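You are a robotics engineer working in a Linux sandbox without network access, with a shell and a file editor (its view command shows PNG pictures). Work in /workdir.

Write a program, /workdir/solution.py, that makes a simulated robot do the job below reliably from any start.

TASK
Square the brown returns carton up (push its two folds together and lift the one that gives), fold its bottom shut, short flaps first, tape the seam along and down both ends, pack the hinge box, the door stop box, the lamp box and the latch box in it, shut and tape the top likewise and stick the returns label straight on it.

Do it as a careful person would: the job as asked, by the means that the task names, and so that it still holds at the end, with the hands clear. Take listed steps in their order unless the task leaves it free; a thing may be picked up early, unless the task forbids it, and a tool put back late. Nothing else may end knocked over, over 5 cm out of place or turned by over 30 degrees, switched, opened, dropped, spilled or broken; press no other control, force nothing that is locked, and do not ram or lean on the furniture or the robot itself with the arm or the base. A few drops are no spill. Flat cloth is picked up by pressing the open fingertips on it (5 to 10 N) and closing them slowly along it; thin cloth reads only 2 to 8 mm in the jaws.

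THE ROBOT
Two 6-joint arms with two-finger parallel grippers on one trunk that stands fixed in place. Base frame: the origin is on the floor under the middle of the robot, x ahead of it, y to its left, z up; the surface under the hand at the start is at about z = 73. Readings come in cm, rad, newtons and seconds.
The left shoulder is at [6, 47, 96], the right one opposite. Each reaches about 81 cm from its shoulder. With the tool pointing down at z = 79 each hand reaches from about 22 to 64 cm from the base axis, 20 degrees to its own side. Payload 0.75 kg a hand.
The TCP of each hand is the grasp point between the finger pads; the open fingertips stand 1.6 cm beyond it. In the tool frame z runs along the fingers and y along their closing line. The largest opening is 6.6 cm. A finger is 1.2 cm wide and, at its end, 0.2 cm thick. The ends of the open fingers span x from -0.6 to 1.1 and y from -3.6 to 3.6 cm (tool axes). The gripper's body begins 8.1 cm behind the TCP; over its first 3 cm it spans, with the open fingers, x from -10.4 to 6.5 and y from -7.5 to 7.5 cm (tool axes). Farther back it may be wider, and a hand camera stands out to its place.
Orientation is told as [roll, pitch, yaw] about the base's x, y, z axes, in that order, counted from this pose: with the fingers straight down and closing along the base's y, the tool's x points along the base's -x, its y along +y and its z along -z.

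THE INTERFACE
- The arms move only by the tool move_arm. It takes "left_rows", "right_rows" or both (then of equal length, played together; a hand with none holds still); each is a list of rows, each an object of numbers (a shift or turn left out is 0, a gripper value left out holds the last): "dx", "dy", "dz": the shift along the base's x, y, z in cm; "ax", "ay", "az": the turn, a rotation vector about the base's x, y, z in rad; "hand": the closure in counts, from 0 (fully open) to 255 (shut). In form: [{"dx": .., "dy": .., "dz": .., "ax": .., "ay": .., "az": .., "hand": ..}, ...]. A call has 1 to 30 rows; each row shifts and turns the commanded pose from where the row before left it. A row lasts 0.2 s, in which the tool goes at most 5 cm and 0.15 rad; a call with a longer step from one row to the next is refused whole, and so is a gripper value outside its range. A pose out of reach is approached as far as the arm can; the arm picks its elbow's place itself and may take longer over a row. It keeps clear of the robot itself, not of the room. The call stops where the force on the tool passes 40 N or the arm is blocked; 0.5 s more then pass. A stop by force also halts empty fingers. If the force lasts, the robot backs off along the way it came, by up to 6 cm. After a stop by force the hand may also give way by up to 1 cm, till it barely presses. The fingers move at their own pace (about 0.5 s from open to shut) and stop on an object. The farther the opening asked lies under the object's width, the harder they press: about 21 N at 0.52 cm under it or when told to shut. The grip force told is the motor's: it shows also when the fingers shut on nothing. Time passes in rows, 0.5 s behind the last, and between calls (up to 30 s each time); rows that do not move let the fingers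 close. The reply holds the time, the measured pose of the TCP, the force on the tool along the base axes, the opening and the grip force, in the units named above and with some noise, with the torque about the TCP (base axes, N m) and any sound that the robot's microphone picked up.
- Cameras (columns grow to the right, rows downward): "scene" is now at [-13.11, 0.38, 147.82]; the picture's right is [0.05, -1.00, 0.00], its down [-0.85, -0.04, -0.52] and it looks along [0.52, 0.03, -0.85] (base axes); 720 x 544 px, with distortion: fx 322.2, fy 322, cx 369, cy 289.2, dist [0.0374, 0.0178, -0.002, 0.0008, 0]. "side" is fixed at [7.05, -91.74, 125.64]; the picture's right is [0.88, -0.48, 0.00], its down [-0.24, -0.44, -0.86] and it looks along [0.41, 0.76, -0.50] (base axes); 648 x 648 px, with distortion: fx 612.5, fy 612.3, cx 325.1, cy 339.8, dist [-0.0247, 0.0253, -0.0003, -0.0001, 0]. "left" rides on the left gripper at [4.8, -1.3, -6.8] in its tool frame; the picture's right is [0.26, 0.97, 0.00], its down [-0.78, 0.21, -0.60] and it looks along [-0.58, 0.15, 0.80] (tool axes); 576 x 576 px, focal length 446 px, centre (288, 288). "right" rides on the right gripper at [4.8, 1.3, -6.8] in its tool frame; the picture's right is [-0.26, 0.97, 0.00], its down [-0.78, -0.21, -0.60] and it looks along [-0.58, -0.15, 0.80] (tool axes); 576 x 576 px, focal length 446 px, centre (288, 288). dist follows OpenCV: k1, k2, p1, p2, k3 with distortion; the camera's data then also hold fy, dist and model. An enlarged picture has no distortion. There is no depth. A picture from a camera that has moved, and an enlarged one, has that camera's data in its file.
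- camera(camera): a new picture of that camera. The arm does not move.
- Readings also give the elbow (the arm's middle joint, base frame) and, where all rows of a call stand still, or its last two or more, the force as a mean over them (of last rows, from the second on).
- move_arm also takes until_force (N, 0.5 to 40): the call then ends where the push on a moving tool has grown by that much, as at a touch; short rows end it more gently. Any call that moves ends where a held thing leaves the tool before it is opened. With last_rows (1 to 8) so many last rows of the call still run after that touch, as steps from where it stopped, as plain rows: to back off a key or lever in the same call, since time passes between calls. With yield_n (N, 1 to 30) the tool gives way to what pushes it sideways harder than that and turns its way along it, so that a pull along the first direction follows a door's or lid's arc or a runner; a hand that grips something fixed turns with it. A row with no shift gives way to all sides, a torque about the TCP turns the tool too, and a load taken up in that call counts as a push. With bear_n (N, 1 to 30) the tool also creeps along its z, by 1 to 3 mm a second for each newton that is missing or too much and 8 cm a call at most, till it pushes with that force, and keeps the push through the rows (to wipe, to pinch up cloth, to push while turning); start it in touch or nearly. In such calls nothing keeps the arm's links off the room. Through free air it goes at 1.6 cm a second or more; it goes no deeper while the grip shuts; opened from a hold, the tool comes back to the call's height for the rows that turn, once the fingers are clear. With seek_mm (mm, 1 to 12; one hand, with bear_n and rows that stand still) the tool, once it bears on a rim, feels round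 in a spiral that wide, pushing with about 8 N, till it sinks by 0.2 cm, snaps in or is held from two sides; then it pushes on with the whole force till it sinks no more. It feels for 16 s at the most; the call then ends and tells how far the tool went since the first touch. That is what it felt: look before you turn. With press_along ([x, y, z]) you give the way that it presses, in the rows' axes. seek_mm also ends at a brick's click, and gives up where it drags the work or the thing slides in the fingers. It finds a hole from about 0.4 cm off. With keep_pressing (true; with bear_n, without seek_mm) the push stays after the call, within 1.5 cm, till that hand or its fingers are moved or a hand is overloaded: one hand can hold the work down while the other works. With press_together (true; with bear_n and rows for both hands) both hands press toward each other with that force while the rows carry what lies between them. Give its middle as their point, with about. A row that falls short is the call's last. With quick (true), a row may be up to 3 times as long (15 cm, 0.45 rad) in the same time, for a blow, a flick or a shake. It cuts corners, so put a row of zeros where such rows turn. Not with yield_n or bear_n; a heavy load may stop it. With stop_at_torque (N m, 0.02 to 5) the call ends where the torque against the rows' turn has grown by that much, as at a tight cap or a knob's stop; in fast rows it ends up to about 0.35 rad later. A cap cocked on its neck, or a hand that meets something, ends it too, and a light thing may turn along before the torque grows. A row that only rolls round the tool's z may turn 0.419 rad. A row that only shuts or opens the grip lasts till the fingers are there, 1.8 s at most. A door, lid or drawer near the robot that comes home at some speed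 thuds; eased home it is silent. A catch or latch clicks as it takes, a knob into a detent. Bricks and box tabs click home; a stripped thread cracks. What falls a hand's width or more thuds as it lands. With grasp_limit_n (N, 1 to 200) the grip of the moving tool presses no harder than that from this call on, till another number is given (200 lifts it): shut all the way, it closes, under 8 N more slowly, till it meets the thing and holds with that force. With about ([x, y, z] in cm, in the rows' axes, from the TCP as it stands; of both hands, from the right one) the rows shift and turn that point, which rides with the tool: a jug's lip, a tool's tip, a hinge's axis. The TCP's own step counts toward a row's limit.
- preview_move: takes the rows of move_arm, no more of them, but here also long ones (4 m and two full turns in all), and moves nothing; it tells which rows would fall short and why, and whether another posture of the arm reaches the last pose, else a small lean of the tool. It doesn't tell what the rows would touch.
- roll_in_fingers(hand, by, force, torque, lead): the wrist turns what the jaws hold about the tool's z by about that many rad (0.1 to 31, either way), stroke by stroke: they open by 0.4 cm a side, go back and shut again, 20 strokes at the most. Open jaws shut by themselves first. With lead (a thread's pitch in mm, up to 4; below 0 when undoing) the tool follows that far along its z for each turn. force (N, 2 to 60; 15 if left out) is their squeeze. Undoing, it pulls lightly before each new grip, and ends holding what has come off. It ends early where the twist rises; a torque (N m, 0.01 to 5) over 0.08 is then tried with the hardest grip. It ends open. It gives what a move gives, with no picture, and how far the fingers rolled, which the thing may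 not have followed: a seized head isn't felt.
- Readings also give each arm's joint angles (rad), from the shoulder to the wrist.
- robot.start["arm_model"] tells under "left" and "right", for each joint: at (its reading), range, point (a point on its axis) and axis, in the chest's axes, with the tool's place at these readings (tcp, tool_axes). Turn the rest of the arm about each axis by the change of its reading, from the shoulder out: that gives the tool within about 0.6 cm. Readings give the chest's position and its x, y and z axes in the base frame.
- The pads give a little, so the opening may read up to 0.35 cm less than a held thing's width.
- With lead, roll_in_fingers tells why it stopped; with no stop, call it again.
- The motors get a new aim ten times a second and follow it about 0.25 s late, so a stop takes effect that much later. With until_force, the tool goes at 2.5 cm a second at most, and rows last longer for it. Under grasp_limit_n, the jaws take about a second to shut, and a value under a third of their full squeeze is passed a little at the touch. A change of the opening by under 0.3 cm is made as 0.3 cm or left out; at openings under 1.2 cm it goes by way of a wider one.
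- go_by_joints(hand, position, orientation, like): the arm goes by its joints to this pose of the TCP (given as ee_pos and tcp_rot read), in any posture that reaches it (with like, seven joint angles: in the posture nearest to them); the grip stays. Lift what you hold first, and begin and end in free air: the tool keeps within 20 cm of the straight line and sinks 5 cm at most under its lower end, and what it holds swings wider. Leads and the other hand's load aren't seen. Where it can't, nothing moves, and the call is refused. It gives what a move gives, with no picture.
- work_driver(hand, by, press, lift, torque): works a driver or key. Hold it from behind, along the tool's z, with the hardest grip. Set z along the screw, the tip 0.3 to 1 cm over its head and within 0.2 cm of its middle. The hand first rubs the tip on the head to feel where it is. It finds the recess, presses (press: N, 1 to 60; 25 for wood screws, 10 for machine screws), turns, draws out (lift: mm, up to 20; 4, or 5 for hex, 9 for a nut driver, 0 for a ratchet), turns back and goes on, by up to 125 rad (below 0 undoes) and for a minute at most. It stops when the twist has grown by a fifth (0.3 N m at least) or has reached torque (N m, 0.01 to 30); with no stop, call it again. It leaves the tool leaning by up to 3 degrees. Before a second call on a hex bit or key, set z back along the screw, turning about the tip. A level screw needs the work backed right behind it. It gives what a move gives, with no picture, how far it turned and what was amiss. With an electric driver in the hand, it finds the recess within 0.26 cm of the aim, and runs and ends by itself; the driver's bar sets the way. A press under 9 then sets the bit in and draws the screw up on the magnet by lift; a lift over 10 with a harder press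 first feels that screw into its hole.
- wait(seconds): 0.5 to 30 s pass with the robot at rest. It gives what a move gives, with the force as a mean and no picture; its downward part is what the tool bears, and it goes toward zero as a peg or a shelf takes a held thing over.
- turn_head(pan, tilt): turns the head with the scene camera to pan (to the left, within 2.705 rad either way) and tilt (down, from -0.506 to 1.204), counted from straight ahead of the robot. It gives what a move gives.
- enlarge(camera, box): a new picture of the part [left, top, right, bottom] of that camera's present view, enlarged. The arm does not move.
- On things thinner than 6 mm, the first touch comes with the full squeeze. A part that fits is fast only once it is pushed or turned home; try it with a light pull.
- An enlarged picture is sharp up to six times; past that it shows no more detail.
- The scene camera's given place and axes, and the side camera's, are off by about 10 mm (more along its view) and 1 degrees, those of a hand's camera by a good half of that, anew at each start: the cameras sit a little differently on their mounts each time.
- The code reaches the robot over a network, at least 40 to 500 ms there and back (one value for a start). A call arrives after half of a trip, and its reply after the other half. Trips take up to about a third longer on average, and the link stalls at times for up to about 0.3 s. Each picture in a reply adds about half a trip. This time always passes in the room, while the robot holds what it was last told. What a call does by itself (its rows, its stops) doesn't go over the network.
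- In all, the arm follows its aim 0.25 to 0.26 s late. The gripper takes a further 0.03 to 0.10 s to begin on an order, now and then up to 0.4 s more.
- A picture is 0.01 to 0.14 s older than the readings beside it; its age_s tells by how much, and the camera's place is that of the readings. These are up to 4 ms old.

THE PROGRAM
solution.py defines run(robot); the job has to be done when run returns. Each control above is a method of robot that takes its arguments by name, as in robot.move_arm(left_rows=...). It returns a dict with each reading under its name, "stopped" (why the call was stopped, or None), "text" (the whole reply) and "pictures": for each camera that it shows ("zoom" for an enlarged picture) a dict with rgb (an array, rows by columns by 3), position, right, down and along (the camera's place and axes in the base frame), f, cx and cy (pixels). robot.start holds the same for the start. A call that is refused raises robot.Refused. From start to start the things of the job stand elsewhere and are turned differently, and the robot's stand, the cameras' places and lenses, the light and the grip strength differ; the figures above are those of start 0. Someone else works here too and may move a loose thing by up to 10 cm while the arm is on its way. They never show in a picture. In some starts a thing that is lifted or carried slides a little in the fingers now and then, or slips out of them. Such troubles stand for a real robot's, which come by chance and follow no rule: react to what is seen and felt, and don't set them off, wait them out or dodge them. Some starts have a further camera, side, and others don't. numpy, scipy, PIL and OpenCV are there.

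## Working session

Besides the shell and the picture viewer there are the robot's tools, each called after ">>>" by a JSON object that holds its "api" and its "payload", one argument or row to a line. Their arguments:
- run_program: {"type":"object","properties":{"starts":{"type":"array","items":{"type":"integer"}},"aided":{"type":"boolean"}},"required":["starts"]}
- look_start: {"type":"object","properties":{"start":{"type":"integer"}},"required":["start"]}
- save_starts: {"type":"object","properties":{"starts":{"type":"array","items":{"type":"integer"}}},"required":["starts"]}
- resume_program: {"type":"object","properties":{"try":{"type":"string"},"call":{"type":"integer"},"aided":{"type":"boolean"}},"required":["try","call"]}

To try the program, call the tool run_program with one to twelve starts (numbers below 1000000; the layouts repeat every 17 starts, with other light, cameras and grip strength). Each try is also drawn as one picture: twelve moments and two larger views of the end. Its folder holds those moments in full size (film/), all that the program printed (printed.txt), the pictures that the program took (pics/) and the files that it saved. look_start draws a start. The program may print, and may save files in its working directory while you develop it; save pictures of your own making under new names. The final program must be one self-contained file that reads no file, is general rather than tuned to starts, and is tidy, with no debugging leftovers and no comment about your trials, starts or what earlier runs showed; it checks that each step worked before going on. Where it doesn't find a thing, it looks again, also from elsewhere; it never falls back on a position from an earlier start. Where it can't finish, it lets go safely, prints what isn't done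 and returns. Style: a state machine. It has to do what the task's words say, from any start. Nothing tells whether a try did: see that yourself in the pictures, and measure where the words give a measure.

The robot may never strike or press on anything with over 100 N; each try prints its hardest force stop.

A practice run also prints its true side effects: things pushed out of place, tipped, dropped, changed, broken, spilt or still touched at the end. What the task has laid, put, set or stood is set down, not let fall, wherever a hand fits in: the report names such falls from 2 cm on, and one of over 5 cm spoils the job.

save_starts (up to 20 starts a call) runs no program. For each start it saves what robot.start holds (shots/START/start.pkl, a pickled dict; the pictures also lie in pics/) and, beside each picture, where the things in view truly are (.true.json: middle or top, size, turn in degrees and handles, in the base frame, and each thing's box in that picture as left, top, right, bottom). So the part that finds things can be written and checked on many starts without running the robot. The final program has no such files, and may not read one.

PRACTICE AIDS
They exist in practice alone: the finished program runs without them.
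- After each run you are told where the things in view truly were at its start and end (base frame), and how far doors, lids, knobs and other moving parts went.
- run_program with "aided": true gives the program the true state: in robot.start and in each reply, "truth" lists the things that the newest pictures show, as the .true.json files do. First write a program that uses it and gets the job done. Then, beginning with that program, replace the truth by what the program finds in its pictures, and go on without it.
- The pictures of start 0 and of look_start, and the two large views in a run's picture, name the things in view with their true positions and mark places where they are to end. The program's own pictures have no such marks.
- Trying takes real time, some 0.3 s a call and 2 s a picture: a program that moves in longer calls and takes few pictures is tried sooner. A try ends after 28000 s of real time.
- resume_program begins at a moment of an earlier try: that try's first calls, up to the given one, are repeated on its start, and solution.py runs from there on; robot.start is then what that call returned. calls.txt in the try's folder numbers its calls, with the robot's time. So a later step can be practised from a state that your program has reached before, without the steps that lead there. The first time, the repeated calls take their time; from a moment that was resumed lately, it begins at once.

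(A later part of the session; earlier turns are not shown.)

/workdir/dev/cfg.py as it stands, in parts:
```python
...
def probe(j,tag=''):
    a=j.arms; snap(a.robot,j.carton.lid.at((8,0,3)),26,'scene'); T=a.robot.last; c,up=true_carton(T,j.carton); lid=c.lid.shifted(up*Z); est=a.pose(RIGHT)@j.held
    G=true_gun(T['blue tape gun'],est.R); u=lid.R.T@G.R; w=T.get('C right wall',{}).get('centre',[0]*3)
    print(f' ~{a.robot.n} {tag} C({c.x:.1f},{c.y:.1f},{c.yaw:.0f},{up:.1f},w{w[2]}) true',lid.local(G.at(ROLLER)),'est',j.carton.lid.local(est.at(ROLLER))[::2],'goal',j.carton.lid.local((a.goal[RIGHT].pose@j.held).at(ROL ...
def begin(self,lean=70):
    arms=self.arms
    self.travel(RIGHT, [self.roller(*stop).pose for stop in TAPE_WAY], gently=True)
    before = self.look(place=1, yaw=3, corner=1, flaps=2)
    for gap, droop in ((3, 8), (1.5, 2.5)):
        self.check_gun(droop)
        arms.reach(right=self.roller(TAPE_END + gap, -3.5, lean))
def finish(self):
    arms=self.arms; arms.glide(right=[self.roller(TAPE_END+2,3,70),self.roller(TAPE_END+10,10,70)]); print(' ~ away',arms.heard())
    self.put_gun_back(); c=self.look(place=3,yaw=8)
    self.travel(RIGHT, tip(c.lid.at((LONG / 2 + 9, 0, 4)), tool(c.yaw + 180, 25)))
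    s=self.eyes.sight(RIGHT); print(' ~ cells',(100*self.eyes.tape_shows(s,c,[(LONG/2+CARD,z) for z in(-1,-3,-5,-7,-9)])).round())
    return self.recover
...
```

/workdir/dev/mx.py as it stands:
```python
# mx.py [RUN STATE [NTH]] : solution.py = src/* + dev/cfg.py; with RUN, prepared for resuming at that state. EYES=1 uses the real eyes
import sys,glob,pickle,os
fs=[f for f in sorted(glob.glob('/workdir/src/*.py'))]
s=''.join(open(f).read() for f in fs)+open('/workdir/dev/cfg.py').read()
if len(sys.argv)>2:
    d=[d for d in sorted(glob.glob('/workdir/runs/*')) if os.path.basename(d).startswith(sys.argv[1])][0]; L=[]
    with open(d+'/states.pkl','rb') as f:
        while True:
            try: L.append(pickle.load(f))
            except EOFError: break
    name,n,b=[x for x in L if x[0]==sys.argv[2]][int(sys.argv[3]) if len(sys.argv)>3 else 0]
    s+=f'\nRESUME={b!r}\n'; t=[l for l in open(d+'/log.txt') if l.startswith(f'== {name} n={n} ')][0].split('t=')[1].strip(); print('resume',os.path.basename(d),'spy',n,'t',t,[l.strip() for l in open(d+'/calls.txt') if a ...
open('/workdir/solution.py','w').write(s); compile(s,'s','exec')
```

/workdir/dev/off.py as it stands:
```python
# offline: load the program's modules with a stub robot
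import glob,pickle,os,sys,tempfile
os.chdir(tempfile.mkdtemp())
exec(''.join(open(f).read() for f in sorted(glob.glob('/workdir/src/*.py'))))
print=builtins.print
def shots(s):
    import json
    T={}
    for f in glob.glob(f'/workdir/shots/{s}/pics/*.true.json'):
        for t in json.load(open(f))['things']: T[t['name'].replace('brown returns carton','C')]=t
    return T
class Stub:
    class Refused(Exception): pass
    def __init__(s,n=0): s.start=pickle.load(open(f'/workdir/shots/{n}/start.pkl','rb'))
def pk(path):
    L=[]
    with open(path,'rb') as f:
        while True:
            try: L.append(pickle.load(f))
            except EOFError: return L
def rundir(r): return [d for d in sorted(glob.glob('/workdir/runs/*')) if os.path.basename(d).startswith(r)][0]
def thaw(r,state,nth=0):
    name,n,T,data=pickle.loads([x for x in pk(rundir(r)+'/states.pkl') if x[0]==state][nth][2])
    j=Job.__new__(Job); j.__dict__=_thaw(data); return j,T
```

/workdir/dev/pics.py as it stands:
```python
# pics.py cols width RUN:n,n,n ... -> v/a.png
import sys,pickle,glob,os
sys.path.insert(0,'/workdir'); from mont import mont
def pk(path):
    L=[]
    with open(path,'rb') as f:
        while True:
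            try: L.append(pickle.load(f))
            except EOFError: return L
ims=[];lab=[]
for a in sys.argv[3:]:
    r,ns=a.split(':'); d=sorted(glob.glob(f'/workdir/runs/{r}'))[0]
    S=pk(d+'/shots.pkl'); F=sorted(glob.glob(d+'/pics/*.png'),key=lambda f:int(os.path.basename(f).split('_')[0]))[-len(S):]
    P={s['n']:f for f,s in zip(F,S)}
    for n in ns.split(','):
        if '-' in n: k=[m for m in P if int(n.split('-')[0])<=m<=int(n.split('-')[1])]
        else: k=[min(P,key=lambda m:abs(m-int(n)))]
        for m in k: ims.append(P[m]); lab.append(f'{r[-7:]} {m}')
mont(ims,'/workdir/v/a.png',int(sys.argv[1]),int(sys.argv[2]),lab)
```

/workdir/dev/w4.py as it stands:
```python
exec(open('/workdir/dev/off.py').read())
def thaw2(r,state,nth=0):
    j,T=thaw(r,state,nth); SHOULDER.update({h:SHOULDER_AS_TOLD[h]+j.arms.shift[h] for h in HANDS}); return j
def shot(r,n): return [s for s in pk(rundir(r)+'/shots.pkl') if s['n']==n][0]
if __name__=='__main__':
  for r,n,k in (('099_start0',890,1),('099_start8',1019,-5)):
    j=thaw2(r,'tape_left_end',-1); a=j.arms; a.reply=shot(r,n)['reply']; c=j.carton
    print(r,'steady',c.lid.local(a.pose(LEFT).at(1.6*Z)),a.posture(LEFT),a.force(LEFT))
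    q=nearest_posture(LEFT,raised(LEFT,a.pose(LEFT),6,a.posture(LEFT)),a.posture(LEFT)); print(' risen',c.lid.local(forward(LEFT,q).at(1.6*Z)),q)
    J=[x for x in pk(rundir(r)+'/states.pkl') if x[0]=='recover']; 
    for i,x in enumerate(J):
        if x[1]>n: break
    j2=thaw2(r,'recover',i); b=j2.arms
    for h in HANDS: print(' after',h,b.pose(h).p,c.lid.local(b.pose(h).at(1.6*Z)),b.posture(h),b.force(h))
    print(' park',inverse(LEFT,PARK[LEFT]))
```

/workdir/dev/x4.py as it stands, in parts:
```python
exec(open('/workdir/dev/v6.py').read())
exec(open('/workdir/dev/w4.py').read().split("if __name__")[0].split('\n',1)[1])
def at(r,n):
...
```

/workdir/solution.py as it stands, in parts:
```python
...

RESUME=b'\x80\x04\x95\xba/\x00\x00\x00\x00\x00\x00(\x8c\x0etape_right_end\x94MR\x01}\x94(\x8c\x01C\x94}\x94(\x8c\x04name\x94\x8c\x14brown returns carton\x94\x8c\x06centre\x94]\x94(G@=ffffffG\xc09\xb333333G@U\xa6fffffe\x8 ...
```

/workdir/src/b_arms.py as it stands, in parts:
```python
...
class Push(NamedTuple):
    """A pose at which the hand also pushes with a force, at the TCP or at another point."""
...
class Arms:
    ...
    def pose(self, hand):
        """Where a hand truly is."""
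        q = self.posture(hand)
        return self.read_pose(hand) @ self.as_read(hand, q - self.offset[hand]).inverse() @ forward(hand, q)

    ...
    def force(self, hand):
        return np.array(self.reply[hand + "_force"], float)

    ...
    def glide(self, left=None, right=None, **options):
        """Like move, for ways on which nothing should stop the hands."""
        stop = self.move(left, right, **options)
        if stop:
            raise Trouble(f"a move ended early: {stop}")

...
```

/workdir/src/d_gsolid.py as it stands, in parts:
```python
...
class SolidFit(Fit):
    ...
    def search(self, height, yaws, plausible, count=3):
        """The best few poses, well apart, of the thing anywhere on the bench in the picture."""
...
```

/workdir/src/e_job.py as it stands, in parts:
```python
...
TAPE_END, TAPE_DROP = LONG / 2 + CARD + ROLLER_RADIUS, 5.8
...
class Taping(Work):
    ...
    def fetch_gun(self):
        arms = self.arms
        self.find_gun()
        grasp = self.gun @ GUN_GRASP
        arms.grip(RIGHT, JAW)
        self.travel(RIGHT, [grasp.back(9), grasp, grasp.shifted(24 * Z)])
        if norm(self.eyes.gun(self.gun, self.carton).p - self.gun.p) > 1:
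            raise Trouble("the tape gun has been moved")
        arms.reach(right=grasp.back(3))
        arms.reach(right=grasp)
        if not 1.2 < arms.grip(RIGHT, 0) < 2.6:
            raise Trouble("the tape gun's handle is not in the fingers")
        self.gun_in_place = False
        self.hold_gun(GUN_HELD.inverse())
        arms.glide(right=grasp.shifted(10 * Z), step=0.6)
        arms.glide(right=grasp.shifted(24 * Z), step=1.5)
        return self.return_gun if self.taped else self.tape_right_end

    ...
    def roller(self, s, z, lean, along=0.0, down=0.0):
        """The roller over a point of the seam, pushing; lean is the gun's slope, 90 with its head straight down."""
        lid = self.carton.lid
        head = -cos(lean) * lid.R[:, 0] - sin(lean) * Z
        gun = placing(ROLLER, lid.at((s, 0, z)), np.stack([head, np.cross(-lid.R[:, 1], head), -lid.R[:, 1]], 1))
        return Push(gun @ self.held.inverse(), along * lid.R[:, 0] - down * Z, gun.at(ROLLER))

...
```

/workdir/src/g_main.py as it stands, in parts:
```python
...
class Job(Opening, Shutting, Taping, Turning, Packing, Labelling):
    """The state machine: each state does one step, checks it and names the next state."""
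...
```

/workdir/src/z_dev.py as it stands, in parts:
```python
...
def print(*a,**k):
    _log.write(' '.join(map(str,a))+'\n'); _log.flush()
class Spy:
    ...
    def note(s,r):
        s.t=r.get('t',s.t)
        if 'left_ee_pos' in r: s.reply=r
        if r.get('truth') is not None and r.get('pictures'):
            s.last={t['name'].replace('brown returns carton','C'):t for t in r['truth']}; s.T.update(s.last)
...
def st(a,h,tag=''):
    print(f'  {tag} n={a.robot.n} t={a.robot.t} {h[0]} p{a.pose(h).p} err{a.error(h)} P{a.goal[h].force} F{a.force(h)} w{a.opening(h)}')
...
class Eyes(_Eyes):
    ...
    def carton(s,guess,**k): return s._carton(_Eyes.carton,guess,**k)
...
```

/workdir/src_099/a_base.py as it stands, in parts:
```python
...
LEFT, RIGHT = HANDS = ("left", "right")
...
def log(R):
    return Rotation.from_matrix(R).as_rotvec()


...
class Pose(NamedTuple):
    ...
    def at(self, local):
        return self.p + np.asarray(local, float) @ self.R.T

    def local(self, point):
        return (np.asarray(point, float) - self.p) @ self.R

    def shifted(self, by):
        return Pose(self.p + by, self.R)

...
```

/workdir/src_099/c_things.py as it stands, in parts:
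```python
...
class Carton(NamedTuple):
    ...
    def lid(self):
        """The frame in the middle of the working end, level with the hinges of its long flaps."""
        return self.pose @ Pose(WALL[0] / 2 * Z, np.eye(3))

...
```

>>> {"api": "resume_program", "payload": {
  "try": "104_start22",
  "call": 338,
  "aided": true
}}

```text
start 22: the program ran to its end; ended at 600 s after 51 calls; force stops 0; side effects: returns carton back bottom is still touched; returns carton front bottom is still touched; picture: runs/110_start22/film.png
truly, at the start (base frame, cm): brown returns carton middle [46.9, -21.0, 73.2], turned -90.0 degrees; hinge box middle [36.1, 9.9, 74.9], turned 12.0 degrees; brown returns carton inside top [42.4, -21.0, 81.8], turned -90.0 degrees; door stop box middle [46.1, 12.0, 75.4], turned 12.0 degrees; lamp box middle [34.5, 17.5, 76.3], turned 12.0 degrees; latch box middle [44.5, 19.8, 75.1], turned 12.0 degrees; returns label middle [59.0, 9.5, 80.5], turned -65.0 degrees; brown returns carton left bottom flap middle [37.9, -17.6, 73.9], turned to 0.0 degrees (shut 90.0, open 0.0); brown returns carton front bottom flap middle [37.5, -21.1, 73.2], turned to 0.0 degrees (shut 90.0, open 0.0); brown returns carton left wall middle [46.9, -17.5, 73.9], turned to 2.0 degrees (shut 90.0, open 0.0); brown returns carton back bottom flap middle [37.6, -38.1, 74.2], turned to 0.0 degrees (shut 90.0, open 0.0); brown returns carton back wall middle [47.0, -38.0, 74.2], turned to 178.0 degrees (shut 90.0, open 0.0); brown returns carton right bottom flap middle [38.0, -41.6, 73.5], turned to -0.0 degrees (shut 90.0, open 0.0); brown returns carton left top flap middle [55.9, -17.5, 73.9], turned to 0.0 degrees (shut 90.0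, open 0.0); brown returns carton front top flap middle [56.3, -21.0, 73.2], turned to 0.0 degrees (shut 90.0, open 0.0); spares tray middle [40.4, 14.9, 73.6], turned 12.0 degrees
truly, at the end (base frame, cm): brown returns carton middle [29.4, -25.7, 86.6], turned -63.0 degrees; hinge box middle [36.1, 9.9, 74.9], turned 12.0 degrees; brown returns carton inside top [37.1, -21.7, 91.1], turned -63.0 degrees; door stop box middle [46.1, 12.0, 75.4], turned 12.0 degrees; lamp box middle [34.5, 17.5, 76.3], turned 12.0 degrees; latch box middle [44.5, 19.8, 75.1], turned 12.0 degrees; returns label middle [59.0, 9.5, 80.5], turned -65.0 degrees; brown returns carton left bottom flap middle [33.5, -14.8, 91.3], turned to 90.0 degrees (shut 90.0, open 0.0); brown returns carton left wall middle [31.6, -10.9, 86.6], turned to 89.5 degrees (shut 90.0, open 0.0); brown returns carton front bottom flap middle [33.2, -23.7, 91.7], turned to 90.3 degrees (shut 90.0, open 0.0); brown returns carton back bottom flap middle [41.0, -19.8, 91.7], turned to 90.3 degrees (shut 90.0, open 0.0); brown returns carton right wall middle [42.7, -32.6, 86.7], turned to 89.5 degrees (shut 90.0, open 0.0); brown returns carton back wall middle [44.9, -17.8, 86.6], turned to 90.5 degrees (shut 90.0, open 0.0); brown returns carton right bottom flap middle [40.7, -28.7, 91.3], turned to 90.1 degrees (shut 90.0, open 0.0); brown returns carton left top flap middle [31.5, -10.8, 77.6], turned to -0.9 degrees (shut 90.0, open 0.0); brown returns carton front top flap middle [29.4, -25.6, 77.3], turned to 1.3 degrees (shut 90.0, open 0.0)
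truly, parts that move: brown returns carton left bottom flap turns from 90 (shut) to 0 (open) degrees: 0 at the start, 0 to 90 on the way, 90 at the end; brown returns carton front bottom flap turns from 90 (shut) to 0 (open) degrees: 0 at the start, 0 to 90.3 on the way, 90.3 at the end; brown returns carton left wall turns from 90 (shut) to 0 (open) degrees: 2 at the start, 2 to 89.5 on the way, 89.5 at the end; brown returns carton back bottom flap turns from 90 (shut) to 0 (open) degrees: 0 at the start, 0 to 90.3 on the way, 90.3 at the end; brown returns carton back wall turns from 90 (shut) to 0 (open) degrees: 178 at the start, 90.5 to 178 on the way, 90.5 at the end; brown returns carton right bottom flap turns from 90 (shut) to 0 (open) degrees: -0 at the start, -0 to 90.1 on the way, 90.1 at the end; brown returns carton left top flap turns from 90 (shut) to 0 (open) degrees: 0 at the start, -1 to 0 on the way, -0.9 at the end; brown returns carton front top flap turns from 90 (shut) to 0 (open) degrees: 0 at the start, 0 to 1.4 on the way, 1.3 at the end
```

```bash
cd /workdir; grep -a '^ ~\|FAIL\|Error\|^tape' runs/110*/log.txt | sed 's/  */ /g;s/ ln .* F / F/' | cut -c1-150
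```

```text
 ~ left [-8.2 -0.5 1.1] [ -0. -0. -15.] [-0.6 0.9 19.9] [-0. 0.2 -0.4]
 ~348 f1 L-0.2 2 C(37.1,-21.7,-63,0.1,w0) true [13.4 -0. -3.6] est [13.4 -3.5] goal [13.6 -3.5] F[ 7. -3.] 
 ~350 f2 L-0.2 -5 C(37.0,-21.6,-63,0.1,w0) true [13.3 -0.1 -3.5] est [13.3 -3.5] goal [13.6 -3.5] F[ 4. -4.] 
 ~352 f3 L-0.2 -4 C(37.0,-21.6,-63,0.1,w0) true [13.4 -0.1 -3.6] est [13.2 -3.5] goal [13.6 -3.5] F[ 6. -3.] 
 ~354 f4 L-0.2 -6 C(36.8,-21.4,-63,0.1,w0) true [13.3 0.1 -3.5] est [13. -3.5] goal [13.6 -3.5] F[ 8. -2.] 
 ~356 f5 L-0.3 -5 C(36.6,-21.3,-63,0.2,w0) true [13.3 -0.1 -3.6] est [12.7 -3.3] goal [13.6 -3.5] F[ 7. -2.] 
 ~358 f6 L-0.4 2 C(36.6,-21.2,-62,0.2,w0) true [13.4 0. -3.6] est [12.6 -3.3] goal [13.6 -3.5] F[ 9. -3.] 
 ~360 f7 L-0.4 -2 C(36.4,-21.0,-62,0.2,w0) true [13.5 0.4 -3.8] est [12.2 -3.2] goal [13.6 -3.5] F[ 7. -4.] rip
 ~362 f7 L-0.4 -1 C(36.3,-21.0,-63,0.3,w88.0) true [13.5 0.6 -5. ] est [12.2 -4.3] goal [13.6 -4.5] F[ 5. -0.] 
 ~364 f7 L-0.4 -2 C(36.4,-21.0,-63,0.3,w88.0) true [13.6 0.3 -6. ] est [12.1 -5.1] goal [13.6 -5.5] F[ 6. -1.] 
 ~366 f7 L-0.4 -2 C(36.3,-21.0,-63,0.3,w88.1) true [13.5 0.3 -4.8] est [11.9 -4.1] goal [13.6 -4.3] F[ 5. -9.] 
 ~368 f7 L-0.4 -2 C(36.4,-21.0,-62,0.2,w0) true [13.3 0.3 -3.4] est [11.8 -2.7] goal [13.6 -3. ] F[ 3. -10.] 
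 ~370 f7 L-0.4 -2 C(36.4,-21.0,-62,0.2,w0) true [13.4 0.4 -2.4] est [11.7 -1.7] goal [13.6 -2. ] F[ 4. -9.] 
 ~372 f7 L-0.4 -1 C(36.4,-21.0,-62,0.2,w0) true [13.3 0.5 -1.5] est [11.7 -0.6] goal [13.6 -1. ] F[ 3. -9.] 
 ~374 f7 L-0.4 -2 C(36.4,-21.0,-62,0.2,w0) true [13.3 0.5 -0.6] est [11.6 0.2] goal [13.6 -0. ] F[ 3. -10.] 
 ~ away heard: snap
 ~ cells [ 1. 1. 34. 0. 0.]
```

```bash
cd /workdir; python3 - <<'E'
__name__='x'; exec(open('/workdir/dev/w4.py').read())
for n in (348,364):
    s=shot('110_start22',n); print(n,s['reply']['left_ee_pos'],s['reply']['left_force'])
    print('  ',[(t['name'].replace('brown returns carton','').replace(' flap','').replace('bottom','b'),t['centre'],t.get('now')) for t in s['truth'] if 'carton' in t['name']])
E
python3 dev/pics.py 2 700 110_start22:348,364; grep -n "def left_finger" -A4 src/e_job.py; grep -n "def tip" -A4 src/*.py
```

```text
348 [31.51, -13.97, 93.37] [-0.9, -2.7, 21.0]
387:    def left_finger(self, s, t, z):
388-        """The open left hand with its near fingertip at t across the lid and its far one at s along it.
389-
390-        It points askew to the carton, which keeps the wrist from being straight.
391-        """
src/a_base.py:116:def tip(point, R, side=0, opening=JAW):
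src/a_base.py-117-    """The pose with the fingertips' middle, or with one fingertip, at a point."""
src/a_base.py-118-    return placing((0, side * opening / 2, 1.6), point, R)
src/a_base.py-119-
src/a_base.py-120-Traceback (most recent call last):
  File "<stdin>", line 4, in <module>
KeyError: 'centre'
```

View /workdir/v/a.png

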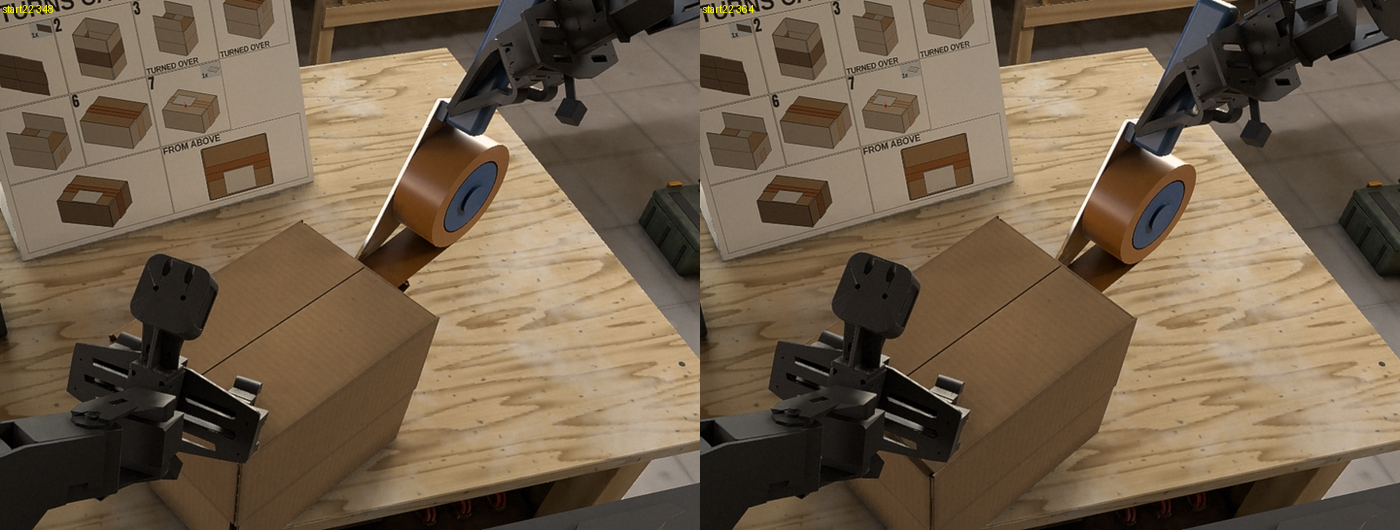

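```bash
cd /workdir; python3 - <<'E'
__name__='x'; exec(open('/workdir/dev/w4.py').read())
for n in (348,364):
    s=shot('110_start22',n); print(n,s['reply']['left_ee_pos'],s['reply']['left_force'])
    print('  ',[(t['name'].replace('brown returns carton','').replace(' flap','').replace('bottom','b'),t.get('centre'),t.get('now')) for t in s['truth'] if 'carton' in t['name']])
j=thaw2('104_start22','tape_right_end',0); c=j.carton; p=j.arms.pose(LEFT); print(c.lid.R.T@p.R*10)
for y in(-3.3,3.3): print([c.lid.local(p.at((x,y,z))) for x,z in((0,1.6),(1.1,1.6),(1.43,-.79),(2.7,-5.3),(3,-8.1))])
E
sed -n 340,412p src/e_job.py
```

```text
348 [31.51, -13.97, 93.37] [-0.9, -2.7, 21.0]
   [('', [29.3, -25.7, 86.7], None), (' inside', None, None), (' left b', [33.5, -14.8, 91.3], 90.0), (' left wall', [31.6, -10.9, 86.6], 89.5), (' front b', [33.2, -23.7, 91.7], 90.3), (' back b', [41.0, -19.8, 91.7], 90.3), (' back wall', [44.9, -17.8, 86.7], 90.5), (' left top', [31.5, -10.8, 77.6], -1.0), (' right b', [40.7, -28.7, 91.3], 90.1), (' front top', [29.4, -25.6, 77.3], 1.4)]
364 [31.47, -14.15, 93.48] [-1.4, 1.1, 18.0]
   [('', [28.6, -25.0, 87.0], None), (' inside', None, None), (' left b', [32.6, -13.9, 91.3], 90.0), (' left wall', [30.9, -10.2, 86.4], 89.5), (' front b', [32.2, -22.8, 92.1], 90.3), (' back b', [40.1, -18.9, 92.3], 90.3), (' back wall', [44.2, -17.2, 87.4], 90.5), (' right b', [39.8, -27.8, 92.4], 90.1), (' left top', [31.3, -10.6, 77.4], -1.0), (' right wall', [41.9, -31.9, 88.0], 89.5)]
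[[-4.8 -4.   7.9]
 [-2.1  9.2  3.4]
 [-8.6 -0.  -5.2]]
[array([-6.9, -3.6,  1.1]), array([-7.4, -3.8,  0.1]), array([-9.4, -4.7,  1.1]), array([-13.6,  -6.4,   2.3]), array([-15.9,  -7.5,   3.5])]
[array([-9.5,  2.5,  1.1]), array([-10. ,   2.3,   0.1]), array([-12. ,   1.4,   1.1]), array([-16.2,  -0.4,   2.3]), array([-18.5,  -1.4,   3.5])]
        pinch, out = self.flap_pinch(carton, 0, 0, side), self.flap_pinch(bent, 0, -0.8 * angle if side == NEAR else 0.4 * angle, side)
        arms.grip(RIGHT, 4)
        self.travel(RIGHT, [raised(RIGHT, pinch, 5), pinch, out])
        self.unmoved()
        arms.reach(right=pinch)
        if arms.grip(RIGHT, 0) < 0.05:
            raise Trouble("the long flap is not in the fingers")
        arms.glide(right=[Push(pinch, -8 * Z), Push(out, -8 * Z)], step=0.4, rest=4)
        arms.grip(RIGHT, 4)
        arms.rise(RIGHT, 6)
        self.carton = bent.toward(carton, 0.4)
        self.park(RIGHT)
        return self.at_open_end

    def edge_press(self, hand, angle):
        """A hand's fingers with their lower edges on the free edge of its short flap."""
        flap = self.carton.but(**{hand: angle}).flap(LEFT_END if hand == LEFT else RIGHT_END)
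        R = tool(self.carton.yaw, 56) if hand == LEFT else tool(self.carton.yaw + 180, 50)
        return placing((1.16, 0, 0.1), flap.at((0, FLAP / 2, 0)), R)

    def fold_short_flaps(self):
        """Presses each short flap over by its edge, as a push on its face would only slide the carton away."""
        arms, carton = self.arms, self.look(place=5, yaw=10, corner=5, flaps=25)
        if not carton.lies_at(self.home, 2.8, 8) or self.is_skewed(83):
            self.park()
            return self.take_far_flap
        creased = min(carton.left, carton.right) > 30
        if max(carton.near, carton.far) > (8 if creased else self.lean):
            return self.spread_flap
        if creased:
            return self.hold_left_flap
        hand, now = (RIGHT, carton.right) if carton.right <= 30 else (LEFT, carton.left)
        start = self.edge_press(hand, now)
        way = [a for a in np.linspace(now, 92, 12)[1:] if a < 60 or reaches(hand, self.edge_press(hand, a))]
        arms.grip(hand, JAW)
        self.travel(hand, [start.shifted(4 * Z), start, self.edge_press(hand, way[-1])])
        self.unmoved()
        arms.reach(**{hand: start.shifted(0.8 * Z)})
        lower = arms.press(hand, start, -7 * Z).p - start.p
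        if arms.move(**{hand: [Push(self.edge_press(hand, a).shifted(lower), -(7 + a / 50) * Z) for a in way]},
                     step=0.7, until_force=25):
            self.lean -= 2
            raise Trouble(f"the {hand} flap does not give")
        arms.glide(**{hand: [self.edge_press(hand, a).shifted(up * Z) for a, up in ((60, 1.5), (40, 2), (25, 5))]})
        self.carton = carton.but(**{hand: 50})
        return self.fold_short_flaps

    def left_finger(self, s, t, z):
        """The open left hand with its near fingertip at t across the lid and its far one at s along it.

        It points askew to the carton, which keeps the wrist from being straight.
        """
        skew = np.clip(-39 - self.carton.yaw, 0, 32)
        return tip(self.carton.lid.at((s + JAW * sin(skew), t, z)), tool(self.carton.yaw + skew, 58), -1)

    def cage(self, angle, t=-10.2, down=0.0, inward=0.0):
        """One left finger on the left flap, and the other one outside the near wall."""
        carton = self.carton.but(left=angle)
        s, _, z = carton.lid.local(carton.flap(LEFT_END).at((0, 0.4, 0.6)))
        pose = tip(carton.lid.at((s, t, z)), tool(carton.yaw, 52), -1)
        return Push(pose, inward * carton.m - down * Z, pose.at((0, 2, 1.6)))

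    def hold_left_flap(self):
        arms, carton = self.arms, self.carton
        first = self.cage(carton.left - 10).pose
        arms.grip(LEFT, JAW)
        self.travel(LEFT, [first.back(7), first, self.cage(95).pose])
        self.unmoved()
        arms.reach(left=first.back(5))
        arms.reach(left=first)
        arms.track(LEFT, [self.cage(carton.left + f * (95 - carton.left), down=2 + 3 * f) for f in (0.3, 0.65, 1)], 0.3)
        self.carton = carton.but(left=95)
        if self.look(place=2, yaw=5, corner=3, flaps=15).left < 83:
```

```bash
cd /workdir; cp dev/cfg_probe.py dev/cfg.py; cat >> dev/cfg.py <<'E'
def tape_right_end(self):
    arms=self.arms; begin(self,70); hold=arms.goal[LEFT]; e=self.carton.e
    for f,z,s in [(3,-3.5,0),(4,-3.5,1),(4,-3.5,2),(4,-3.5,3),(4,-3.5,4),(4,-3.5,5),(6,-3.5,5)]+[(6,z,5) for z in(-4.5,-5.5,-4.3,-3,-2,-1,0)]:
        arms.glide(Push(hold.pose.shifted(s*e),hold.force+2*e),self.roller(TAPE_END,z,70,-f),step=.6); probe(self,f'f{f} L{self.carton.lid.local(arms.pose(LEFT).at(1.6*Z))[0]:.1f} {arms.force(LEFT)@e:.0f} {arms.force(LEFT)[2]:.0f}')
    arms.glide(right=self.roller(TAPE_END+1,0,70))
    return finish(self)
Job.tape_right_end=tape_right_end
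E
python3 dev/mx.py 104_start22 tape_right_end
```

```text
resume 104_start22 spy 338 t 529.9 ['338 529.9 s move_arm']
```

>>> {"api": "resume_program", "payload": {
  "try": "104_start22",
  "call": 338,
  "aided": true
}}

```text
start 22: the program ran to its end; ended at 601 s after 51 calls; force stops 0; side effects: returns carton back bottom is still touched; returns carton front bottom is still touched; picture: runs/111_start22/film.png
truly, at the start (base frame, cm): brown returns carton middle [46.9, -21.0, 73.2], turned -90.0 degrees; hinge box middle [36.1, 9.9, 74.9], turned 12.0 degrees; brown returns carton inside top [42.4, -21.0, 81.8], turned -90.0 degrees; door stop box middle [46.1, 12.0, 75.4], turned 12.0 degrees; lamp box middle [34.5, 17.5, 76.3], turned 12.0 degrees; latch box middle [44.5, 19.8, 75.1], turned 12.0 degrees; returns label middle [59.0, 9.5, 80.5], turned -65.0 degrees; brown returns carton left bottom flap middle [37.9, -17.6, 73.9], turned to 0.0 degrees (shut 90.0, open 0.0); brown returns carton front bottom flap middle [37.5, -21.1, 73.2], turned to 0.0 degrees (shut 90.0, open 0.0); brown returns carton left wall middle [46.9, -17.5, 73.9], turned to 2.0 degrees (shut 90.0, open 0.0); brown returns carton back bottom flap middle [37.6, -38.1, 74.2], turned to 0.0 degrees (shut 90.0, open 0.0); brown returns carton back wall middle [47.0, -38.0, 74.2], turned to 178.0 degrees (shut 90.0, open 0.0); brown returns carton right bottom flap middle [38.0, -41.6, 73.5], turned to -0.0 degrees (shut 90.0, open 0.0); brown returns carton left top flap middle [55.9, -17.5, 73.9], turned to 0.0 degrees (shut 90.0, open 0.0); brown returns carton front top flap middle [56.3, -21.0, 73.2], turned to 0.0 degrees (shut 90.0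, open 0.0); spares tray middle [40.4, 14.9, 73.6], turned 12.0 degrees
truly, at the end (base frame, cm): brown returns carton middle [29.3, -25.7, 86.6], turned -63.0 degrees; hinge box middle [36.1, 9.9, 74.9], turned 12.0 degrees; brown returns carton inside top [37.1, -21.7, 91.1], turned -63.0 degrees; door stop box middle [46.1, 12.0, 75.4], turned 12.0 degrees; lamp box middle [34.5, 17.5, 76.3], turned 12.0 degrees; latch box middle [44.5, 19.8, 75.1], turned 12.0 degrees; returns label middle [59.0, 9.5, 80.5], turned -65.0 degrees; brown returns carton left bottom flap middle [33.5, -14.8, 91.3], turned to 90.0 degrees (shut 90.0, open 0.0); brown returns carton front bottom flap middle [33.2, -23.7, 91.7], turned to 90.3 degrees (shut 90.0, open 0.0); brown returns carton back bottom flap middle [41.0, -19.8, 91.7], turned to 90.3 degrees (shut 90.0, open 0.0); brown returns carton left wall middle [31.6, -10.9, 86.6], turned to 89.5 degrees (shut 90.0, open 0.0); brown returns carton back wall middle [44.9, -17.8, 86.6], turned to 90.5 degrees (shut 90.0, open 0.0); brown returns carton right bottom flap middle [40.7, -28.7, 91.3], turned to 90.1 degrees (shut 90.0, open 0.0); brown returns carton right wall middle [42.7, -32.6, 86.6], turned to 89.5 degrees (shut 90.0, open 0.0); brown returns carton left top flap middle [31.5, -10.8, 77.7], turned to -1.0 degrees (shut 90.0, open 0.0); brown returns carton front top flap middle [29.4, -25.6, 77.3], turned to 1.3 degrees (shut 90.0, open 0.0)
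truly, parts that move: brown returns carton left bottom flap turns from 90 (shut) to 0 (open) degrees: 0 at the start, 0 to 90 on the way, 90 at the end; brown returns carton front bottom flap turns from 90 (shut) to 0 (open) degrees: 0 at the start, 0 to 90.3 on the way, 90.3 at the end; brown returns carton left wall turns from 90 (shut) to 0 (open) degrees: 2 at the start, 2 to 89.5 on the way, 89.5 at the end; brown returns carton back bottom flap turns from 90 (shut) to 0 (open) degrees: 0 at the start, 0 to 90.3 on the way, 90.3 at the end; brown returns carton back wall turns from 90 (shut) to 0 (open) degrees: 178 at the start, 90.5 to 178 on the way, 90.5 at the end; brown returns carton right bottom flap turns from 90 (shut) to 0 (open) degrees: -0 at the start, -0 to 90.1 on the way, 90.1 at the end; brown returns carton left top flap turns from 90 (shut) to 0 (open) degrees: 0 at the start, -1 to 0 on the way, -1 at the end; brown returns carton front top flap turns from 90 (shut) to 0 (open) degrees: 0 at the start, 0 to 1.4 on the way, 1.3 at the end
```

```bash
cd /workdir; grep -a '^ ~\|FAIL\|Error\|^tape' runs/111*/log.txt | sed 's/  */ /g;s/ ln .* F / F/' | cut -c1-150
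```

```text
 ~348 f3 L-8.2 0 19 C(36.9,-21.6,-63,0.1,w0) true [13.3 0.2 -3.4] est [13.2 -3.4] goal [13.6 -3.5] F[ 7. -3.] 
 ~350 f4 L-7.2 -7 16 C(36.8,-21.4,-63,0.1,w0) true [13.4 -0.2 -3.5] est [13. -3.4] goal [13.6 -3.5] F[ 7. -4.] 
 ~352 f4 L-6.2 -7 16 C(36.9,-21.6,-63,0.1,w0) true [13.3 -0.1 -3.5] est [13.1 -3.4] goal [13.6 -3.5] F[ 6. -6.] 
 ~354 f4 L-5.2 -8 18 C(37.0,-21.7,-63,0.1,w0) true [13.4 -0.3 -3.6] est [13.1 -3.5] goal [13.6 -3.5] F[ 6. -5.] 
 ~356 f4 L-4.1 -5 16 C(37.1,-21.8,-63,0.1,w86.6) true [13.3 -0.3 -3.6] est [13.1 -3.5] goal [13.6 -3.5] F[ 6. -5.] rip
 ~358 f4 L-3.1 -8 16 C(37.1,-21.8,-63,0.1,w86.6) true [13.3 -0.3 -3.6] est [13.1 -3.5] goal [13.6 -3.5] F[ 7. -5.] 
 ~360 f6 L-3.1 -9 17 C(37.1,-21.8,-63,0.1,w86.6) true [13.5 -0.3 -3.7] est [13. -3.4] goal [13.6 -3.5] F[ 8. -5.] 
 ~362 f6 L-3.1 -8 17 C(37.1,-21.8,-63,0.1,w86.6) true [13.5 -0.2 -4.9] est [12.9 -4.5] goal [13.6 -4.5] F[ 5. -2.] rip
 ~364 f6 L-3.1 -7 16 C(37.1,-21.8,-63,0.1,w86.6) true [13.2 -0.2 -5.5] est [12.9 -5.2] goal [13.6 -5.5] F[7. 1.] 
 ~366 f6 L-3.1 -8 17 C(37.1,-21.7,-63,0.1,w86.6) true [13.5 -0.2 -4.7] est [12.7 -4.2] goal [13.6 -4.3] F[ 5. -9.] 
 ~368 f6 L-3.1 -6 18 C(37.1,-21.7,-63,0.1,w86.6) true [13.4 0.1 -3.3] est [12.7 -2.8] goal [13.6 -3. ] F[ 4. -9.] rip
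 ~370 f6 L-3.0 -4 18 C(37.1,-21.7,-63,0.1,w86.6) true [13.4 0.1 -2.4] est [12.7 -1.9] goal [13.6 -2. ] F[ 5. -9.] 
 ~372 f6 L-3.0 -4 17 C(37.1,-21.7,-63,0.1,w86.6) true [13.4 0. -1.2] est [12.7 -0.9] goal [13.6 -1. ] F[ 5. -9.] rip
 ~374 f6 L-3.0 -5 18 C(37.1,-21.7,-63,0.1,w86.6) true [13.4 -0.2 -0.4] est [12.7 0. ] goal [13.6 0. ] F[ 5. -9.] 
 ~ away heard: snap
 ~ cells [34. 35. 34. 0. 0.]
```

```bash
cd /workdir; for d in runs/104_*; do python3 - $d <<'E'
import sys,glob,json,re
d=sys.argv[1]; L=open(d+'/log.txt',errors='ignore').read().split('\n'); ev=[]; top=False
for i,l in enumerate(L):
    if l.startswith('== pack'): top=True
    if l.startswith('== tape_left_end'):
        k=i+1
        while not L[k].startswith('=='): k+=1
        B=L[i:k]; st=[x for x in B if 'steady [' in x]; last=max([m for m,x in enumerate(B) if 'see n=' in x]+[0]); n0=int(re.search(r'n=(\d+)',B[last]).group(1))
        s=' '.join(str(int(x.split()[1])-n0)+('S' if 'snap' in x else '') for x in B[last:] if 'heard' in x)+(' FAIL' if any(x.startswith('tape_l') for x in B) else '')
        m=re.search(r'\[(.*?), (.*?),.*P (\S+)',st[0]) if st else None
        ev.append(('T' if top else 'B')+l.split()[2][2:]+(f'({float(m[1]):.0f},{float(m[2]):.0f},{m[3][1:3]})' if m else '')+': '+s)
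print(d[14:],' | '.join(ev))
E
done
```

```text
12 B320:  FAIL | B390(-10,6,15):  FAIL | B498(-10,6,15): 3 FAIL | B602(-10,6,15): 4 6 7S | T1112(-10,6,15): 4 5 6S
17 B256(-10,6,15): 2 4 5S | T701(-10,6,15): 2 3S 4S
19 B282(-6,6,15): 3 6 7S | T680(-10,6,15): 3 4S 5S
20 B485(-8,6,15): 3 4 5S | B687(-8,6,15): 2 3 4S | B777(-8,6,15): 3 4 5S | B874(-8,6,15): 4 5 6S | T1259(-10,6,15): 2 3S 4S
21 B492(-6,6,15): 4 6 7S | T987(-10,6,15): 2 3S 4S
22 B574(-10,6,15): 2 3 4S | T1000(-10,6,15): 4 5S 6S
24 B319(-10,6,15): 4 5 6S | B491(-10,6,15): 4 5 6S
26 
27 B310(-10,6,15): 4 5 6S | T670(-10,6,15): 4 5S 6S
28 B248(-10,6,15): 2 3 4S | B336(-10,6,15): 2 3 4S | T784(-10,6,15): 7 FAIL
30 B315(-6,6,15): 4 5 6S | B488(-6,6,15): 5 6 7S | B650(-6,6,15): 2 3 4S | B744(-6,6,15): 6 7 8S | T1166(-10,6,15): 2 3S 4S
33 
```

```bash
cd /workdir; n=$(grep -a -n "== tape_left_end n=320" runs/104_start12/log.txt | cut -d: -f1); sed -n "$n,+13p" runs/104_start12/log.txt | sed 's/  */ /g;s/blue tape gun//' | cut -c1-175; grep -a -n "^tape_left" runs/104_start12/log.txt;  n=$(grep -a -n "== tape_left_end n=498" runs/104_start12/log.txt | cut -d: -f1); sed -n "$((n+10)),+6p" runs/104_start12/log.txt | sed 's/  */ /g;s/blue tape gun//' | cut -c1-175; n=$(grep -a -n "== tape_left_end n=784" runs/104_start28/log.txt | cut -d: -f1); sed -n "$n,+19p" runs/104_start28/log.txt | sed 's/  */ /g;s/blue tape gun//' | cut -c1-175
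```

```text
== tape_left_end n=320 t=472.0
tape_left_end: the right arm can't follow its way
== recover n=320 t=472.0
 ! 321 479.6 ['heard: snap']
 see n=327  (34.3 -67.5 91.9) 5 moved 0.2 q0.69 a60/142 err roller (-0.1 0.1 0.5)(-1.8 -0.9 0.9) held (4.3 0.3 -0.9)(-0.8 2.7 0.1)
 carton n=336 (36.7,-21.8) yaw -64 roll 0 th 91.5 N87 F90 L92 R93 q0.82 
 see n=337 scene  (34.4 -68.8 75.9) 7 moved 1.5 q0.75 a133/153 err roller (-0.1 -0.1 -0.0)(0.0 0.0 0.3)
 see n=338 scene hinge box (32.1 16.0 73.4) -99 moved 0.0 q0.83 a26/33 err (-0.1 0.0 0.4)
 see n=339 scene door stop box (30.5 5.9 73.4) -99 moved 0.0 q0.80 a29/34 err (-0.1 0.0 0.2)
 see n=340 scene lamp box (39.8 14.8 73.4) -98 moved 0.0 q0.71 a30/39 err (-0.1 0.0 0.6)
 see n=341 scene latch box (38.4 4.7 73.4) -99 moved 0.0 q0.76 a27/33 err (-0.1 0.0 0.3)
 see n=342 spares tray (35.4 10.1 73.0) 83 moved 0.3 q0.34 a186/261 
 see n=343 scene returns label (54.3 10.2 80.5) -16 moved 0.0 q0.57 a169/177 err (-0.1 0.0 0.6)
 see n=344 returns label (54.4 10.2 80.5) -17 moved 0.1 q0.92 a58/61 err (-0.0 -0.0 0.2)
89:tape_left_end: the right arm can't follow its way
138:tape_left_end: the tape has not caught on the wall
188:tape_left_end: the tape has not caught on the wall
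 see n=516  (22.8 3.4 109.2) -55 moved 0.2 q0.66 a79/140 err roller (-0.0 0.1 0.1)(0.3 -0.2 1.1) held (4.4 0.0 -0.7)(0.3 1.9 -0.3)
 ! 519 810.2 ['heard: rip']
tape_left_end: the tape has not caught on the wall
== recover n=525 t=832.6
 ! 527 846.2 ['heard: snap']
 see n=534  (34.7 -67.3 92.3) 5 moved 0.4 q0.67 a60/138 err roller (-0.2 0.2 0.4)(0.1 -0.9 0.8) held (4.6 0.1 -1.0)(-0.5 2.6 0.6)
 carton n=542 (44.9,-25.5) yaw -51 roll 0 th 92.2 N89 F90 L92 R93 q0.72 
== tape_left_end n=784 t=1167.5
 steady [-10.05, 5.92, 0.95] P -15.0 F [ 3.5 -4.5 9.2]
 carton n=792 (37.8,-21.8) yaw -58 roll 0 th 88.8 N89 F91 L91 R94 q0.81 
 see n=793  (44.4 -32.6 106.6) 123 moved 0.1 q0.68 a103/136 err roller (-0.3 -0.3 0.2)(0.3 -0.2 -0.9) held (4.8 0.1 -0.6)(0.1 -11.9 -1.8)
 ! 795 1183.5 ['heard: rip, rip']
 see n=796  (39.9 -25.6 107.7) 120 moved 0.1 q0.63 a90/133 err roller (-0.1 -0.1 0.3)(-2.3 -0.0 -0.3) held (4.7 0.1 -0.6)(0.1 -12.5 -2.6)
 ! 797 1187.0 ['heard: rip, rip']
 see n=798  (35.5 -18.2 108.3) -50 moved 0.1 q0.64 a61/130 err roller (0.0 0.1 0.1)(0.0 0.3 0.3) held (4.6 0.1 -0.7)(0.6 -12.9 -1.9)
 ! 799 1190.6 ['heard: rip, rip']
 see n=800  (31.0 -11.6 108.3) -58 moved 0.1 q0.52 a28/123 err roller (0.1 -0.0 0.2)(0.1 0.1 0.2) held (4.6 0.1 -0.7)(0.7 -13.2 -1.3)
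 see n=802  (21.3 4.0 100.5) -59 moved 0.2 q0.62 a80/140 err roller (0.0 -0.1 0.1)(-0.4 0.1 -0.5) held (4.7 0.0 -0.6)(0.5 -13.2 -2.3)
 ! 809 1206.9 ['heard: rip']
tape_left_end: the tape has not caught on the wall
== recover n=815 t=1228.6
 ! 816 1235.2 ['heard: snap']
 see n=822  (32.9 -68.2 88.8) 8 moved 1.0 q0.75 a123/153 err roller (-0.1 0.1 0.2)(0.3 -0.1 0.5) held (4.4 0.1 -0.8)(-0.4 -28.5 0.6)
 carton n=829 (37.8,-21.9) yaw -58 roll 0 th 89.1 N89 F91 L96 R101 q0.83 
 see n=830 scene  (33.4 -67.7 75.9) 0 moved 1.3 q0.75 a129/153 err roller (-0.1 -0.1 0.0)(-0.0 -0.0 0.4)
 see n=831 spares tray (32.9 10.8 73.0) 85 moved 0.0 q0.59 a264/264 
 see n=832 scene returns label (49.0 4.7 80.5) 21 moved 0.1 q0.56 a160/168 err (-0.1 -0.0 -0.3)
```

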